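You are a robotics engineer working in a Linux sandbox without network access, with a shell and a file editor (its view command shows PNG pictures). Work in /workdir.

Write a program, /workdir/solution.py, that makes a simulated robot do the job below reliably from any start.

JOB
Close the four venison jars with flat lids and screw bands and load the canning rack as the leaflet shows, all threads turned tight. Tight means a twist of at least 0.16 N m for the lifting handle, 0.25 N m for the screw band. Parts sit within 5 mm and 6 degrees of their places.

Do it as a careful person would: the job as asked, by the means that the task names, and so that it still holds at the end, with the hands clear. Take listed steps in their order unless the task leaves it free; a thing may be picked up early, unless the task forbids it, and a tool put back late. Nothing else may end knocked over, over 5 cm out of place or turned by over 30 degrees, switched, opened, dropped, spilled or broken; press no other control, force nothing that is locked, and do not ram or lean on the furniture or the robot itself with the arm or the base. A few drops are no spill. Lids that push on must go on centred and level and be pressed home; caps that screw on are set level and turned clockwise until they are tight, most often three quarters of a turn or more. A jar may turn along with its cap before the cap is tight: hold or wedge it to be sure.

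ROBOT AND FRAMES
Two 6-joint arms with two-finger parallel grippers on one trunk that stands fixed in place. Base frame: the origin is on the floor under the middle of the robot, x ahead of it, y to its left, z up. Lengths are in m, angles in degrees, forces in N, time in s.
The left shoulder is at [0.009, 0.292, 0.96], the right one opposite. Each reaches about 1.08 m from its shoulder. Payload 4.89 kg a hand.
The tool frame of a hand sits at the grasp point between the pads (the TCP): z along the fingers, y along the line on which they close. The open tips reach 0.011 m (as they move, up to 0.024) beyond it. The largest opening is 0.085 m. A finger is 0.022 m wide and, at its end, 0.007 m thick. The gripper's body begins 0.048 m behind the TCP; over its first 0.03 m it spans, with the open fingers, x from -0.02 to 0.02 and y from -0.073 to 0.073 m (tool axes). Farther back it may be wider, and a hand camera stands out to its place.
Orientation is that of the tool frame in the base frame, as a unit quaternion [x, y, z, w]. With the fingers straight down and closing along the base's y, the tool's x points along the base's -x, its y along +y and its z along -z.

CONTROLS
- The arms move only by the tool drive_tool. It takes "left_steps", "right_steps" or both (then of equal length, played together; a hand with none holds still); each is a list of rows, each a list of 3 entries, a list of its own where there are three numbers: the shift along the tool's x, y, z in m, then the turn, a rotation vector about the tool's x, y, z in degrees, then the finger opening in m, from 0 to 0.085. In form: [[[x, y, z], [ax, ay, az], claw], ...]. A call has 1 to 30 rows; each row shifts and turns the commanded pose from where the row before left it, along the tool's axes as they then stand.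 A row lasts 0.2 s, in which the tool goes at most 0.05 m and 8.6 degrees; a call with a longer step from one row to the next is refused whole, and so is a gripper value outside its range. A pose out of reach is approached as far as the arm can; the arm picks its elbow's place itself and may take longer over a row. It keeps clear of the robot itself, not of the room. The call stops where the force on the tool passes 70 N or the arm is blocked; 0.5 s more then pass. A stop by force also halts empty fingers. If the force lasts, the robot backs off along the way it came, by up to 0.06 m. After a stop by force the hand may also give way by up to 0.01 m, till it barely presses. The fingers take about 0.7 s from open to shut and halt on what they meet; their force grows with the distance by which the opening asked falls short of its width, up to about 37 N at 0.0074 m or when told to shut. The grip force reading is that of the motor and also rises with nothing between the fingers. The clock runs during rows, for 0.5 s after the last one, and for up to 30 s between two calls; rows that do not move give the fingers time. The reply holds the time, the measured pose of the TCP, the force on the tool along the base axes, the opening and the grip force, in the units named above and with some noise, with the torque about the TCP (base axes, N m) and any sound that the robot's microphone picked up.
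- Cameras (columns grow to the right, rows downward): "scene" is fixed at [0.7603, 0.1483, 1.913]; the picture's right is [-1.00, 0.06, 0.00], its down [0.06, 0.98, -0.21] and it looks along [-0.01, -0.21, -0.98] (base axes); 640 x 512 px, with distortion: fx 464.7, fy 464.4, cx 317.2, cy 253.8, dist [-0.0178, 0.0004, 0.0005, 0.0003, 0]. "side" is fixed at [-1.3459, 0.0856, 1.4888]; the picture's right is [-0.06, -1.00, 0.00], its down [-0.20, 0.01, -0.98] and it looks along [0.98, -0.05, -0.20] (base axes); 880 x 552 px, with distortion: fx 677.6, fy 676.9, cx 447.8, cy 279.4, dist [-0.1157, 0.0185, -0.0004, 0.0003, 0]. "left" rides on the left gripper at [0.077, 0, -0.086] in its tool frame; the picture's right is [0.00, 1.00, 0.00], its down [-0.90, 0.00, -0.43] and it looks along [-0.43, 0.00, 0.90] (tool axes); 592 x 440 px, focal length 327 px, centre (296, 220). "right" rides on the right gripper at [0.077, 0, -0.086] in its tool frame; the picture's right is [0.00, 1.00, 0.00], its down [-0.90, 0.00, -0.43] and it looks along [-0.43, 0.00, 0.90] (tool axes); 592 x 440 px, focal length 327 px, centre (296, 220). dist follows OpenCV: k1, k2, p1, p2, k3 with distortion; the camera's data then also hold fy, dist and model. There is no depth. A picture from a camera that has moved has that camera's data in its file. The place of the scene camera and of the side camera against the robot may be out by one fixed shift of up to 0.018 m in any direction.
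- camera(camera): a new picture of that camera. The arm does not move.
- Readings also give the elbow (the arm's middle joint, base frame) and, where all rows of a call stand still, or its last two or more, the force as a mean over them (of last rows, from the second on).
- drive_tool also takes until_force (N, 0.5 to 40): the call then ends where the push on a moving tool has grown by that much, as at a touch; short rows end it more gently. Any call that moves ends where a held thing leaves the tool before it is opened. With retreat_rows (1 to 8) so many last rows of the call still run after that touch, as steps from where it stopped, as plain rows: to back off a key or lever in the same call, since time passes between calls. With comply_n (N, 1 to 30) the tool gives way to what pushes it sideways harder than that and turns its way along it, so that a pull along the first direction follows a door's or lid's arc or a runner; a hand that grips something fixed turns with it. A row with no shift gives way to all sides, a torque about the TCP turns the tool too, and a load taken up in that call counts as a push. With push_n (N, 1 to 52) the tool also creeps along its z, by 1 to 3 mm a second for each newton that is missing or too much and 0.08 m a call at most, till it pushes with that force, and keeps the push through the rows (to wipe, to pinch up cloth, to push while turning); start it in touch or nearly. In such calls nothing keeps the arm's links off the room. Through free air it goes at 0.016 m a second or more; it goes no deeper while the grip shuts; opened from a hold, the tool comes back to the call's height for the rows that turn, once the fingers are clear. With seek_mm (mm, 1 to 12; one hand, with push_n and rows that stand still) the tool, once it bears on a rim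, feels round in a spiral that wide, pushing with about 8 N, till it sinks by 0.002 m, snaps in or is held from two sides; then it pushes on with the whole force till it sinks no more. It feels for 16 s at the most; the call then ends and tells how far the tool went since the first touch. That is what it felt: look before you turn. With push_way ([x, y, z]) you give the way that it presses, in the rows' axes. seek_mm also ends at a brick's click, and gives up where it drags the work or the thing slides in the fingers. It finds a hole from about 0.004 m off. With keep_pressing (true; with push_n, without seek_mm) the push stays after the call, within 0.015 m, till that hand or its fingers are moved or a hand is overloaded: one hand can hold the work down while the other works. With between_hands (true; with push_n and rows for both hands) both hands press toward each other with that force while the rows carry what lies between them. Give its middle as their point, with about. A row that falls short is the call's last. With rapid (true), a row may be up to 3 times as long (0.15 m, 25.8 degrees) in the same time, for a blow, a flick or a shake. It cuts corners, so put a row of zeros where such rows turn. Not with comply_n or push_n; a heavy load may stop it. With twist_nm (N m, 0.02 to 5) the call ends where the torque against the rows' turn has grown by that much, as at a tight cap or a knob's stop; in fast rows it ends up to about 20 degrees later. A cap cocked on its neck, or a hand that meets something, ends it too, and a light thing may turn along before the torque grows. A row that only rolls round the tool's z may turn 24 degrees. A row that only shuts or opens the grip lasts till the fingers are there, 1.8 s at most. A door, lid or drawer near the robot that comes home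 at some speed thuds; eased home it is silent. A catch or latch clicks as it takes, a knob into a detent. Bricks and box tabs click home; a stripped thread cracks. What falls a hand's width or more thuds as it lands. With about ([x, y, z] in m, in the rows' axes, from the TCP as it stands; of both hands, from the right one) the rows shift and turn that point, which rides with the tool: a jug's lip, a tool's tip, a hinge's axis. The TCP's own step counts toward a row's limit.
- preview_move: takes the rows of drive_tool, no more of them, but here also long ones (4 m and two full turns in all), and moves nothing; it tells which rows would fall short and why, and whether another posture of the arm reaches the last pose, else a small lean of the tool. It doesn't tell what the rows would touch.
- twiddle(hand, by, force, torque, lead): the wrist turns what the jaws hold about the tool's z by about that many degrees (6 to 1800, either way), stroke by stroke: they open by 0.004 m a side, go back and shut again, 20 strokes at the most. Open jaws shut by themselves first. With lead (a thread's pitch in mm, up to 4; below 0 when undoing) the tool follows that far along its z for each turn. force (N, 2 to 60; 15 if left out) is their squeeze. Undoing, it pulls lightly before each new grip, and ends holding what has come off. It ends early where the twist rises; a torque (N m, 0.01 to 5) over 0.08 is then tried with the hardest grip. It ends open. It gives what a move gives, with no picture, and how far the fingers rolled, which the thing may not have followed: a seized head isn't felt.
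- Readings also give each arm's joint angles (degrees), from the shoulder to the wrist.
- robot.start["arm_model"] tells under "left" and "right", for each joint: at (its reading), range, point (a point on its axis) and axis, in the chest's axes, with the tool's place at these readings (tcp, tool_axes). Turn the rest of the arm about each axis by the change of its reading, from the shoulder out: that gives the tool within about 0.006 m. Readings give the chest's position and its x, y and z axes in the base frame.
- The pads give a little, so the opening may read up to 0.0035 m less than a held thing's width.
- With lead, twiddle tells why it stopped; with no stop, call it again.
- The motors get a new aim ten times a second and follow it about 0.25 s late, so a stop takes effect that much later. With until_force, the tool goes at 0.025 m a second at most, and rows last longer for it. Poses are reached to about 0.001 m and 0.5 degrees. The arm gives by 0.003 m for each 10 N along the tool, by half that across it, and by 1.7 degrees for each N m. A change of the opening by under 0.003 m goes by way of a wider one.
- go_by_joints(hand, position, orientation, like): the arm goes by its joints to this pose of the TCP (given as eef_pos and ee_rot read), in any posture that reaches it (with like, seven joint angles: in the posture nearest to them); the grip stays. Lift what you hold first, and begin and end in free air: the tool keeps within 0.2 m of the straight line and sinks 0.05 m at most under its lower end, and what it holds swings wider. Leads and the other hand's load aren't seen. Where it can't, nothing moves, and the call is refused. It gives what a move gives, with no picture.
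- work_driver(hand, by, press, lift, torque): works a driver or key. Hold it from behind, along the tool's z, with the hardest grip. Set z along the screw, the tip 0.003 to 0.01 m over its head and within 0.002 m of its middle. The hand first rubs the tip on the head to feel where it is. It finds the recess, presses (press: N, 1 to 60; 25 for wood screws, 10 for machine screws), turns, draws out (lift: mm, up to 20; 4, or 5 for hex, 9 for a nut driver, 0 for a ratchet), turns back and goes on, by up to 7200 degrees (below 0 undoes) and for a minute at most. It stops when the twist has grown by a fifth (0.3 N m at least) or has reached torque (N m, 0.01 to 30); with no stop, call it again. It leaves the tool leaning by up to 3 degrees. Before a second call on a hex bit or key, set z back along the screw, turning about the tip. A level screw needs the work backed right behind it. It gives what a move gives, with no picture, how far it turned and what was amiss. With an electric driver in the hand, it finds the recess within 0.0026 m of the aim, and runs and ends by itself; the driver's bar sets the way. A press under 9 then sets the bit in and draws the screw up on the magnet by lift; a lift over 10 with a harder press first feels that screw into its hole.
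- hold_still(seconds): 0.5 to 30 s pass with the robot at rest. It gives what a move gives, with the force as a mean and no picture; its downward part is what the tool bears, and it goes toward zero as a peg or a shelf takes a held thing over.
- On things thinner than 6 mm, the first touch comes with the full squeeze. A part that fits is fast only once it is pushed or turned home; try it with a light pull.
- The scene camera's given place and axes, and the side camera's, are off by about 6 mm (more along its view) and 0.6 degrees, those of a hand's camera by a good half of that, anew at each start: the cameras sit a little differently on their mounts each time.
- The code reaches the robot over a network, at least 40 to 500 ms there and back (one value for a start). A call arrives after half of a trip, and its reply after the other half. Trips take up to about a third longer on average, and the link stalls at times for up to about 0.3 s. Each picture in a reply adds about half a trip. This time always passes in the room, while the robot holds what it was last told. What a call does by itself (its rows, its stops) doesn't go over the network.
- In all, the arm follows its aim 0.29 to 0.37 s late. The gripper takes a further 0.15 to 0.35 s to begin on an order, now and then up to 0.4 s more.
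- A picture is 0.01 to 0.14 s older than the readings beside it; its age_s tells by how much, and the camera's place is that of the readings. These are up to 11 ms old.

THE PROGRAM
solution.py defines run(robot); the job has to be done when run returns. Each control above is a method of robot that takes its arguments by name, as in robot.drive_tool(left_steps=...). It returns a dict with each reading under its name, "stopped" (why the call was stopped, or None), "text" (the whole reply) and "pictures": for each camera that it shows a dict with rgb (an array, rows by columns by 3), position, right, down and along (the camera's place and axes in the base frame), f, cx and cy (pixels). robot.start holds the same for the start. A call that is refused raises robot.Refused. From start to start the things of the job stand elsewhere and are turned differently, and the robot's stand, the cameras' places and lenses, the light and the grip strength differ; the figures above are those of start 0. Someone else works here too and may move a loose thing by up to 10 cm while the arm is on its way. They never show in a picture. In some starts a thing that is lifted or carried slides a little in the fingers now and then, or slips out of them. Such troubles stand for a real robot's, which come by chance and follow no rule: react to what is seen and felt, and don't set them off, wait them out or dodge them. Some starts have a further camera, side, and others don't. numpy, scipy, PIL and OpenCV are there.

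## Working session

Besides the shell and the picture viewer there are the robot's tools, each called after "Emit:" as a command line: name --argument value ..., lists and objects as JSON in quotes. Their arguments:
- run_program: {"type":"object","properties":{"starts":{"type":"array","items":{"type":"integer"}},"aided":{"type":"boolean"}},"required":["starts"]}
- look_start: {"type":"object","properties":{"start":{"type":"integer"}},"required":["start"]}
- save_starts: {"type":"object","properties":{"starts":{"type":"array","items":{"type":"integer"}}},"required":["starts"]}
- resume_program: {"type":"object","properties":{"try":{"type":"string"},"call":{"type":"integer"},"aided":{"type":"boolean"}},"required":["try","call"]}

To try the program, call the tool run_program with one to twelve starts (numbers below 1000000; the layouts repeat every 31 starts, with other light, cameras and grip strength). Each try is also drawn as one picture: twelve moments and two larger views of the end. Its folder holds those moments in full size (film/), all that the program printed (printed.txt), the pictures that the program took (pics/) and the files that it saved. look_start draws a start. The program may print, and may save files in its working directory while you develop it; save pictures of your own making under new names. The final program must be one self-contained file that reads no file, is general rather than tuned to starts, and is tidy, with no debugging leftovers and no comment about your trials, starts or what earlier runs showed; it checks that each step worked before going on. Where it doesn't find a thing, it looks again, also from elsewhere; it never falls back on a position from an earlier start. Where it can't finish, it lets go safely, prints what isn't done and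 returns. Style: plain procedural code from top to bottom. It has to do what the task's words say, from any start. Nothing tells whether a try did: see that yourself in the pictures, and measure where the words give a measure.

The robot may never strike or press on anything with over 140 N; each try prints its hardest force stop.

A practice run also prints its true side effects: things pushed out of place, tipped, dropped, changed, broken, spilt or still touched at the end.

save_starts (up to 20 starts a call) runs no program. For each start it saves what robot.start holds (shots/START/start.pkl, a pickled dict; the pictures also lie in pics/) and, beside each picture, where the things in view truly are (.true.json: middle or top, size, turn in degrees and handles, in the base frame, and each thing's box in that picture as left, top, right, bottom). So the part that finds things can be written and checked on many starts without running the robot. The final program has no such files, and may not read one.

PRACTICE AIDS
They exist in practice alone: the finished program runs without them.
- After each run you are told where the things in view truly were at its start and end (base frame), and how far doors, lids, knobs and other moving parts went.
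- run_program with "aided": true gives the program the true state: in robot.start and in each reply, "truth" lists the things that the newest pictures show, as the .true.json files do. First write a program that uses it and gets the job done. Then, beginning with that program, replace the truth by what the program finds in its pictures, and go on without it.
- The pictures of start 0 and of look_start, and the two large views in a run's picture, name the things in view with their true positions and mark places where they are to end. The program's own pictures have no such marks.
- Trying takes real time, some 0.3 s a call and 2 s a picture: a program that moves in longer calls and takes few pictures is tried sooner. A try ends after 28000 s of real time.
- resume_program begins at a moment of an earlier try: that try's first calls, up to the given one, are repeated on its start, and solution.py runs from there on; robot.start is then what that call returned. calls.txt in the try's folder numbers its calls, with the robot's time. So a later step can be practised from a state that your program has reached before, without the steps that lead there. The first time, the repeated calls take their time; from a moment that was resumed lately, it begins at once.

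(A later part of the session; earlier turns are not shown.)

```bash
mkdir -p /workdir/dev/p && cd /workdir/dev/p && cat > motion.py <<'E'
import numpy as np, cv2, pickle, time
from scipy.spatial.transform import Rotation
np.set_printoptions(precision=4,suppress=True,linewidth=200)

UP = np.array([0.0, 0.0, 1.0])
OPEN, SHUT = 0.085, 0.0
EYE = np.array([0.077, 0.0, -0.086])
SIGHT = np.array([-0.4292, 0.0, 0.9032])
bot = {}

class Trouble(Exception):
    pass

def unit(v):
    return np.asarray(v, float) / np.linalg.norm(v)

def heading(angle):
    return np.array([np.cos(np.radians(angle)), np.sin(np.radians(angle)), 0.0])

def azimuth(v):
    return np.degrees(np.arctan2(v[1], v[0]))

def wrap(angle, period=360.0):
    return (angle + period / 2) % period - period / 2

def turned(vector):
    return Rotation.from_rotvec(vector, degrees=True).as_matrix()

def at_height(p, z):
    return np.array([p[0], p[1], z])

def tip_reach(claw):
    return np.interp(claw, [0.018, 0.044, 0.054, 0.062, 0.072, 0.085], [0.0241, 0.0218, 0.0202, 0.0183, 0.0156, 0.0108])

def pose(side):
    now = bot["now"]
    return np.array(now[side + "_eef_pos"]), Rotation.from_quat(now[side + "_ee_rot"]).as_matrix()

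def attitude(yaw, lean=0.0, toward=0.0):
    return turned(lean * heading(toward - 90)) @ turned(yaw * UP) @ np.diag([-1.0, 1.0, -1.0])

def arm_heading(side, p):
    v = (p - bot["base"][side])[:2]
    return azimuth(v) + (1 if side == "left" else -1) * np.degrees(np.arcsin(min(0.133 / np.linalg.norm(v), 1)))

def lean_and_yaw(side, p, R):
    axis = np.cross(-UP, R[:, 2])
    lean = axis / max(np.linalg.norm(axis), 1e-9) * np.degrees(np.arccos(np.clip(-R[2, 2], -1, 1)))
    middle = arm_heading(side, p - 0.24 * R[:, 2])
    return np.r_[lean[:2], middle + wrap(azimuth(-(turned(-lean) @ R)[:, 0]) - middle)]

def drive(side, rows, **options):
    for i in range(0, len(rows), 30):
        bot["now"] = bot["robot"].drive_tool(**{side + "_steps": rows[i:i + 30]}, **options)
        if bot["now"]["stopped"]:
            log(side, "STOP " + bot["now"]["stopped"])
            break
    return bot["now"]["stopped"]

def row(side, shift=(0, 0, 0), turn=(0, 0, 0)):
    return [[float(v) for v in shift], [float(v) for v in turn], float(bot["claw"][side])]

def move(side, p, R=None, step=0.04, **options):
    p0, R0 = pose(side)
    R = R0 if R is None else R
    a, b = lean_and_yaw(side, p0, R0), lean_and_yaw(side, p, R)
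    n = int(max(np.linalg.norm(p - p0) / step, (np.linalg.norm((b - a)[:2]) + abs(b[2] - a[2])) / 8.4)) + 1
    rows = []
    for k in range(1, n + 1):
        c = a + (b - a) * k / n
        R1 = turned([c[0], c[1], 0]) @ attitude(c[2])
        rows.append(row(side, R0.T @ (p - p0) / n, Rotation.from_matrix(R0.T @ R1).as_rotvec(degrees=True)))
        R0 = R1
    return drive(side, rows + [row(side)], **options)

def settle(side, p, R, tolerance=0.0005):
    for k in range(4):
        move(side, p, R)
        if np.linalg.norm(pose(side)[0] - p) < tolerance:
            break
    log(side, f"settled {k} {(pose(side)[0]-p)*1000}")

def travel(side, p, R, over):
    here = pose(side)[0]
    if here[2] < over - 0.005:
        move(side, at_height(here, over))
    if p[2] < over - 0.005:
        move(side, at_height(p, over), R)
    move(side, p, R)

def grip(side, claw):
    bot["claw"][side] = claw
    drive(side, [row(side)])
    return bot["now"][side + "_grip_width"]

def touch(side, shift, force=3.0, step=0.002):
    p, R = pose(side)
    n = int(np.linalg.norm(shift) / step) + 1
    return drive(side, [row(side, R.T @ shift / n)] * n, until_force=force)

def roll(side, angle, step, **options):
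    n = int(np.ceil(abs(angle) / step))
    return drive(side, [row(side, turn=(0, 0, angle / n))] * n, **options)

def log(side, tag):
    r = bot["now"]
    print(f"[{r['t']} {time.time()-bot['t0']:.0f}] {side} {tag} p={pose(side)[0]} F={r[side+'_wrist_force']} M={r[side+'_moment']} w={r[side+'_grip_width']} q={r[side+'_joint angles']}")

def begin(robot):
    s = robot.start
    bot.update(robot=robot, now=s, claw={"left": OPEN, "right": OPEN}, t0=time.time(), n=0,
               base={h: np.array(s["chest position"]) + s["arm_model"][h]["point"][0] for h in ("left", "right")})
E
cat > aided.py <<'E'

def look(cam, tag):
    r = bot["robot"].camera(camera=cam)
    bot["n"] += 1
    pic = dict(r["pictures"][cam]); rgb = pic.pop("rgb")
    name = f"v{bot['n']:03d}_{cam}_{tag}"
    cv2.imwrite(name + ".png", rgb[:, :, ::-1])
    pickle.dump({"pic": pic, "truth": r.get("truth"), "claw": dict(bot["claw"]), "r": {k: v for k, v in bot["now"].items() if k not in ("pictures", "arm_model")}}, open(name + ".pkl", "wb"))
    return r["truth"]

def things(T, name):
    return [t for t in T if t["name"].endswith(name)]

def nearest(T, name, p):
    c = things(T, name)
    if not c: return None
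    return min(c, key=lambda t: np.linalg.norm(np.array(t["centre"]) - p))

def park(side):
    p = np.array([0.36, 0.42 if side == "left" else -0.34, 1.22])
    travel(side, p, attitude(arm_heading(side, p)), 1.12)

def view(side, target, distance, R):
    return target - distance * R @ SIGHT - R @ EYE

def calibrate(side, c):
    Q = arm_heading(side, c)
    s = 1 if side == "right" else -1
    for k, (yaw, lean, toward, d) in enumerate([(0, 20, 0, 0.31), (-60, 0, 0, 0.25), (-130, 0, 0, 0.33), (40, 0, 0, 0.36), (90, 0, 0, 0.25), (150, 20, -30, 0.27)]):
        R = attitude(Q + s * yaw, lean, Q + s * toward)
        p = view(side, c, d, R) + 0.025 * R[:, 0] * -1
        travel(side, p, R, 1.06); log(side, "cal")
        look(side, f"cal{k}")

SPIRAL = [(0, 0)] + [(r * np.cos(a), r * np.sin(a)) for r, n in ((1, 6), (2, 12)) for a in np.arange(n) * 2 * np.pi / n]

def insert(side, p, R, gap, depth, pitch):
    """p: TCP pose at which the part's end is level with the rim."""
    for i, (dx, dy) in enumerate(SPIRAL):
        settle(side, p + [dx * pitch, dy * pitch, gap], R)
        touch(side, -(gap + depth + 0.004) * UP, step=0.002)
        sunk = p[2] - pose(side)[0][2]
        log(side, f"peck {i} sunk {sunk*1000:.1f}")
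        if sunk > depth - 0.003:
            return True
        move(side, pose(side)[0] + (sunk + gap) * UP)
    return False

def load_jar(k, rack):
    h = "left"
    c = np.array(rack["centre"]); az = rack["yaw"] + 45 + [0, -90, 180, 90][k]
    hole = at_height(c + 0.065 * heading(az), 0.942)
    free = [np.array(t["centre"]) for t in bot["jars"]]
    j = min(free, key=lambda p: np.linalg.norm(p - c))
    bot["jars"] = [t for t in bot["jars"] if np.linalg.norm(t["centre"] - j) > 0.001]
    others = [(np.array(t["centre"]), 0.03) for t in bot["jars"]] + [(c + [0.21, 0.238, 0], 0.128), (c, 0.095)]
    for attempt in range(3):
        Q = arm_heading(h, j)
        yaw = max(Q + np.arange(-80, 81, 10), key=lambda a: min(0.04, min(np.linalg.norm((j + s * 0.06 * heading(a + 90) - o)[:2]) - r for o, r in others for s in (1, -1))) - 1e-5 * abs(a - Q))
        R = attitude(yaw); bot["claw"][h] = OPEN
        travel(h, at_height(j, 1.06), R, 1.09)
        t = nearest(look(h, "jar"), "jar", j)
        moved = np.linalg.norm(t["centre"] - j); j = np.array(t["centre"])
        if moved < 0.005: break
        print("MOVED jar", moved)
    settle(h, at_height(j, 1.03), R, 0.001)
    touch(h, -0.048 * UP, 8, 0.005)
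    print("width", grip(h, SHUT))
    move(h, at_height(j, 1.10), R, step=0.03)
    look(h, "jarheld")
    R = attitude(rack["yaw"] + 45)
    move(h, at_height(hole, 1.105) + 0.05 * heading(rack["yaw"] + 45), R, step=0.03)
    look(h, "hole_a")
    move(h, at_height(hole, 1.10), R)
    T = look(h, "hole_b")
    r2 = things(T, "rack")[0]
    if np.linalg.norm(r2["centre"] - c) > 0.002: print("MOVED rack", r2)
    rack.update(r2); c = np.array(rack["centre"]); az = rack["yaw"] + 45 + [0, -90, 180, 90][k]
    hole = at_height(c + 0.065 * heading(az), 0.942)
    move(h, at_height(hole, 1.10), R)
    move(h, at_height(hole, 1.03), R)
    t = nearest(look(h, "hole_c"), "jar", pose(h)[0]); print(t)
    foot = at_height(t["centre"], t["foot_top_z"][0])
    ok = insert(h, pose(h)[0] + hole - foot, R, 0.004, 0.022, 0.0025)
    grip(h, 0.078)
    move(h, at_height(pose(h)[0], 1.07))
    t = nearest(look(h, "jarin"), "jar", hole); print("JAR", ok, t)

def scoop(p, lean=None):
    d = np.linalg.norm((p - bot["base"]["right"])[:2])
    lean = np.clip(25 + 400 * (d - 0.96), 25, 42) if lean is None else lean
    A = arm_heading("right", p) - (18 if d > 0.93 else 30)
    return attitude(A + 180, lean, A), lean

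def corner(R, claw):
    """from the TCP to the pads' lowest corner"""
    return R @ np.array([-0.011, 0, tip_reach(claw)]) if R[2, 0] > 0 else R @ np.array([0.011, 0, tip_reach(claw)])

def fetch(name, p, width, claw, low):
    h = "right"
    for attempt in range(3):
        R, lean = scoop(p)
        goal = at_height(p, p[2] + low) - corner(R, width)
        bot["claw"][h] = claw
        travel(h, goal - 0.15 * R[:, 2], R, 1.06)
        move(h, goal - 0.06 * R[:, 2], R)
        t = nearest(look(h, name), name, p)
        moved = np.linalg.norm(t["centre"] - p); p = np.array(t["centre"])
        if moved < 0.005: break
        print("MOVED", name, moved)
    settle(h, goal - 0.02 * R[:, 2], R)
    touch(h, 0.02 * R[:, 2], 6, 0.004); log(h, f"down {(pose(h)[0]-goal)*1000}")
    print("width", grip(h, SHUT)); log(h, "gripped")
    move(h, pose(h)[0] + 0.012 * UP)
    move(h, goal - 0.15 * R[:, 2], R, step=0.03)
    print(nearest(look(h, name + "held"), name, pose(h)[0]))
    return lean

def put(name, jar, lean, rim, depth, claw):
    h = "right"
    R, _ = scoop(jar, lean)
    goal = at_height(jar, rim) - corner(R, 0.06)
    back = unit(at_height(R[:, 2], 0))
    travel(h, goal + 0.03 * UP - 0.06 * back, R, 1.06)
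    T = look(h, name + "over")
    jar = np.array(nearest(T, "jar", jar)["centre"]); t = nearest(T, name, pose(h)[0]); print(t)
    p = pose(h)[0] + at_height(jar, rim) - at_height(t["centre"], t["foot_top_z"][0])
    move(h, p + 0.02 * UP, R)
    settle(h, p + 0.004 * UP, R); look(h, name + "close")
    touch(h, -(0.004 + depth + 0.002) * UP, 3, 0.001); log(h, f"set sunk {(p[2]-pose(h)[0][2])*1000:.1f}")
    grip(h, claw)
    move(h, p - 0.05 * R[:, 2], R)
    T = look(h, name + "on"); print("ON", nearest(T, name, at_height(jar, 1.01)), nearest(T, "jar", jar))
    return np.array(nearest(T, "jar", jar)["centre"])

def screw_band(jar):
    h = "right"; Q = arm_heading(h, jar); w = 0.044; bot["claw"][h] = w
    top = at_height(jar, 1.022 + tip_reach(w))
    for stroke in range(2):
        R = attitude(Q + 160)
        if stroke: 
            move(h, pose(h)[0] + 0.022 * UP); roll(h, -300, 22)
        settle(h, top + 0.008 * UP, R)
        touch(h, -0.018 * UP, 4); log(h, "band touch")
        roll(h, 300 if stroke == 0 else 200, 10, push_n=18, twist_nm=0.25); log(h, "rolled")
    drive(h, [row(h)] * 10, push_n=52, keep_pressing=True)
    for i in range(4):
        roll(h, 12, 2, push_n=52, keep_pressing=True); log(h, "tight")
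    move(h, pose(h)[0] + 0.05 * UP)
    T = look(h, "banddone"); print("DONE", nearest(T, "band", at_height(jar, 1.01)), nearest(T, "jar", jar))

def fit_handle(H, rack):
    h = "left"
    for attempt in range(3):
        c = np.array(H["centre"]); az = H["yaw"] - 90; u = heading(az)
        R = attitude(az + 180, 45, az)
        goal = at_height(c - 0.057 * u, 0.938); bot["claw"][h] = 0.08
        travel(h, goal - 0.1 * R[:, 2], R, 1.10)
        H = things(look(h, "handle"), "handle")[0]
        if np.linalg.norm(H["centre"] - c) < 0.005: break
        print("MOVED handle")
    settle(h, goal + 0.02 * UP, R); look(h, "handlenear")
    touch(h, -0.02 * UP, 6, 0.004)
    print("width", grip(h, SHUT))
    move(h, at_height(goal, 1.16), R, step=0.03); look(h, "handleheld")
    k = np.array(rack["centre"]); az = rack["yaw"]; u = heading(az)
    R = attitude(az, 45, az)
    move(h, at_height(goal, 1.16), R); look(h, "handleup")
    move(h, at_height(k, 1.16) - 0.0146 * u, R); look(h, "handleover")
    move(h, at_height(k, 1.11) - 0.0146 * u, R); T = look(h, "handlestud")
    H = things(T, "handle")[0]; print(H); k = np.array(things(T, "rack")[0]["centre"])
    ok = insert(h, pose(h)[0] + at_height(k, 0.963) - at_height(H["centre"], H["foot_top_z"][0]), R, 0.003, 0.010, 0.0014)
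    if not ok: return
    grip(h, 0.08)
    move(h, pose(h)[0] - 0.05 * R[:, 2]); look(h, "handlestand")
    k = at_height(k, 1.078); yaw = az - 90
    for stroke in range(9):
        R = attitude(yaw); bot["claw"][h] = 0.075
        if stroke == 0:
            yaw = az + 90; R = attitude(yaw)
            travel(h, k + 0.04 * UP, R, 1.12); look(h, "handletop")
        else:
            roll(h, -180, 22)
        settle(h, k, R, 0.0007); grip(h, SHUT); p0 = pose(h)[0]
        stop = roll(h, 180, 7.5, push_n=8, twist_nm=0.13); log(h, "handle turn")
        if stop: break
        k = at_height((p0 + pose(h)[0]) / 2, k[2] - 0.0006)
        grip(h, 0.075)
    for i in range(12):
        roll(h, 3, 1, push_n=18); log(h, "handle tight")
        if bot["now"][h + "_moment"][2] > 0.3: break
    grip(h, 0.06); move(h, pose(h)[0] + 0.06 * UP); print(things(look(h, "handledone"), "handle"))

def run(robot):
    begin(robot)
    log("left", "start"); log("right", "start")
    park("left"); park("right")
    T = look("scene", "first")
    rack = dict(things(T, "rack")[0]); bot["jars"] = things(T, "jar"); lids = things(T, "lid"); bands = things(T, "band"); H = things(T, "handle")[0]
    print([len(x) for x in (bot["jars"], lids, bands)])
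    c = at_height(rack["centre"], 0.942)
    calibrate("right", c); park("right"); calibrate("left", c)
    for k in range(len(bot["jars"])):
        load_jar(k, rack)
    park("left")
    T = look("scene", "jars")
    c = np.array(rack["centre"])
    jars = [at_height(c + 0.065 * heading(rack["yaw"] + 45 + a), 0.966) for a in (90, 180, 0, -90)]
    for k, t in enumerate(lids):
        lean = fetch("lid", np.array(t["centre"]), 0.054, 0.072, -0.002)
        jars[k] = put("lid", jars[k], lean, 1.012, 0.003, 0.068)
    for k, t in enumerate(bands):
        lean = fetch("band", np.array(t["centre"]), 0.062, 0.074, -0.006)
        jars[k] = put("band", jars[k], lean, 1.014, 0.008, 0.074)
        screw_band(jars[k])
    park("right")
    look("scene", "bands")
    fit_handle(H, rack)
    park("left")
    look("scene", "end")
E
cat motion.py aided.py > /workdir/solution.py
```

```text
(no output)
```

Emit:
run_program --starts '[2]' --aided true

```text
start 2: the program ran to its end; ended at 821 s after 495 calls; force stops 0; side effects: none; picture: runs/019_start2/film.png
truly, at the start (base frame, m): canning rack middle [0.585, -0.016, 0.938], turned -42.0 degrees; venison jar middle [0.488, 0.137, 0.96], turned -44.0 degrees; flat lid middle [0.878, -0.129, 0.932], turned -47.0 degrees; venison jar middle [0.383, 0.074, 0.96], turned -54.0 degrees; flat lid middle [0.937, -0.192, 0.932], turned -47.0 degrees; venison jar middle [0.406, 0.213, 0.96], turned 102.0 degrees; flat lid middle [0.814, -0.189, 0.932], turned -47.0 degrees; venison jar middle [0.559, 0.29, 0.96], turned 179.0 degrees; flat lid middle [0.873, -0.252, 0.932], turned -47.0 degrees; lifting handle middle [0.645, 0.136, 0.923], turned 43.0 degrees; screw band middle [0.669, -0.2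, 0.922], turned -48.0 degrees; screw band middle [0.712, -0.274, 0.922], turned -36.0 degrees; screw band middle [0.776, -0.351, 0.922], turned -118.0 degrees; screw band middle [0.758, -0.086, 0.922], turned -23.0 degrees; ribbed draining board middle [0.876, -0.191, 0.922], turned -47.0 degrees; steel mixing bowl middle [0.792, 0.227, 0.976], turned -45.0 degrees
truly, at the end (base frame, m): canning rack middle [0.585, -0.016, 0.938], turned -43.0 degrees; venison jar middle [0.651, -0.011, 0.966], turned -102.0 degrees; flat lid middle [0.584, 0.051, 1.011], turned -115.0 degrees; venison jar middle [0.588, -0.079, 0.966], turned -104.0 degrees; flat lid middle [0.52, -0.017, 1.011], turned -113.0 degrees; venison jar middle [0.52, -0.017, 0.966], turned 30.0 degrees; flat lid middle [0.651, -0.01, 1.011], turned -108.0 degrees; venison jar middle [0.583, 0.051, 0.966], turned 94.0 degrees; flat lid middle [0.588, -0.079, 1.011], turned -113.0 degrees; lifting handle middle [0.585, -0.016, 1.009], turned -132.0 degrees; screw band middle [0.583, 0.051, 1.008], turned 150.0 degrees; screw band middle [0.52, -0.017, 1.008], turned 167.0 degrees; screw band middle [0.651, -0.011, 1.008], turned 96.0 degrees; screw band middle [0.588, -0.079, 1.008], turned 161.0 degrees; kitchen scale tare button middle [0.381, 0.629, 0.933], slid to -0.0 (shut 0.0, open 0.002); measuring jug middle [0.664, 0.552, 0.986], turned 115.0 degrees
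truly, parts that move: kitchen scale tare button slides from 0 (shut) to 2 (open) mm: -0 at the start, -0 to -0 on the way, -0 at the end
, 0.05] w=0.018 q=[28.4, 24.8, 0.0, 69.3, 94.2, 90.0, -103.6]
[766.0 620] left settled 2 [ 0.25 -0.15  0.4 ] p=[ 0.5854 -0.016   1.0766] F=[0.0, -1.1, -0.4] M=[-0.02, -0.01, 0.0] w=0.0749 q=[28.4, 24.7, 0.0, 69.3, 94.2, 90.1, 76.3]
[773.5 630] left handle turn p=[ 0.5851 -0.016   1.0761] F=[-0.4, 0.8, 8.7] M=[0.05, 0.11, 0.05] w=0.018 q=[28.3, 24.9, 0.0, 69.2, 93.9, 89.9, -103.5]
[779.7 633] left settled 0 [-0.35  0.05  0.3 ] p=[ 0.5848 -0.0159  1.0759] F=[0.3, -0.4, 0.5] M=[0.0, -0.01, 0.02] w=0.0752 q=[28.4, 25.0, 0.0, 69.0, 93.6, 90.0, 76.5]
[787.1 643] left handle turn p=[ 0.5853 -0.0159  1.0754] F=[-0.7, 0.3, 7.5] M=[0.05, -0.14, 0.01] w=0.018 q=[28.4, 24.9, 0.0, 69.2, 94.0, 90.1, -103.5]
[794.5 648] left settled 1 [-0.3   0.05  0.5 ] p=[ 0.5848 -0.0159  1.0755] F=[0.9, 0.5, 0.1] M=[0.01, 0.01, 0.02] w=0.0751 q=[28.4, 24.7, 0.0, 69.6, 94.4, 90.0, 76.3]
[801.7 659] left STOP stopped in row 24 (left hand): the torque grew by the amount asked; the commanded pose is now the measured one p=[ 0.5851 -0.0158  1.0748] F=[1.2, 0.1, 0.5] M=[-0.01, 0.03, -0.16] w=0.0182 q=[28.3, 24.7, 0.0, 69.5, 94.3, 89.9, -87.0]
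[801.7 659] left handle turn p=[ 0.5851 -0.0158  1.0748] F=[1.2, 0.1, 0.5] M=[-0.01, 0.03, -0.16] w=0.0182 q=[28.3, 24.7, 0.0, 69.5, 94.3, 89.9, -87.0]
[803.1 660] left handle tight p=[ 0.585  -0.0157  1.0747] F=[-0.4, -0.3, 17.5] M=[0.07, 0.17, 0.2] w=0.0182 q=[28.3, 24.6, 0.0, 69.9, 94.8, 89.9, -89.2]
[804.5 662] left handle tight p=[ 0.585  -0.0157  1.0747] F=[0.0, 1.3, 18.8] M=[0.14, 0.14, 0.23] w=0.0182 q=[28.3, 24.6, 0.0, 69.9, 94.9, 89.9, -92.0]
[805.9 664] left handle tight p=[ 0.5851 -0.0157  1.0746] F=[-1.1, 0.9, 19.0] M=[0.09, 0.16, 0.25] w=0.0182 q=[28.3, 24.6, 0.0, 69.8, 94.8, 89.9, -95.0]
[807.5 666] left handle tight p=[ 0.5851 -0.0158  1.0745] F=[-0.7, 1.2, 18.7] M=[0.06, 0.21, 0.22] w=0.0182 q=[28.3, 24.7, 0.0, 69.8, 94.7, 89.9, -98.2]
[808.9 668] left handle tight p=[ 0.5851 -0.0158  1.0744] F=[-0.9, 0.2, 18.9] M=[0.08, 0.13, 0.27] w=0.0182 q=[28.3, 24.6, 0.0, 69.8, 94.8, 89.9, -101.3]
[810.4 670] left handle tight p=[ 0.5851 -0.0158  1.0744] F=[-1.7, 0.4, 17.8] M=[0.11, -0.05, 0.3] w=0.0182 q=[28.3, 24.7, 0.0, 69.8, 94.8, 89.9, -104.2]
[811.7 671] left handle tight p=[ 0.5851 -0.0156  1.074 ] F=[-1.1, 0.6, 15.9] M=[0.07, 0.14, 0.66] w=0.0191 q=[28.4, 24.7, 0.0, 69.8, 94.8, 90.0, -106.4]
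[{'name': 'lifting handle', 'centre': [0.585, -0.016, 1.009], 'size': [0.056, 0.018, 0.12], 'yaw': -132.0, 'tilt': 0, 'foot_top_z': [0.949, 1.069]}]
```

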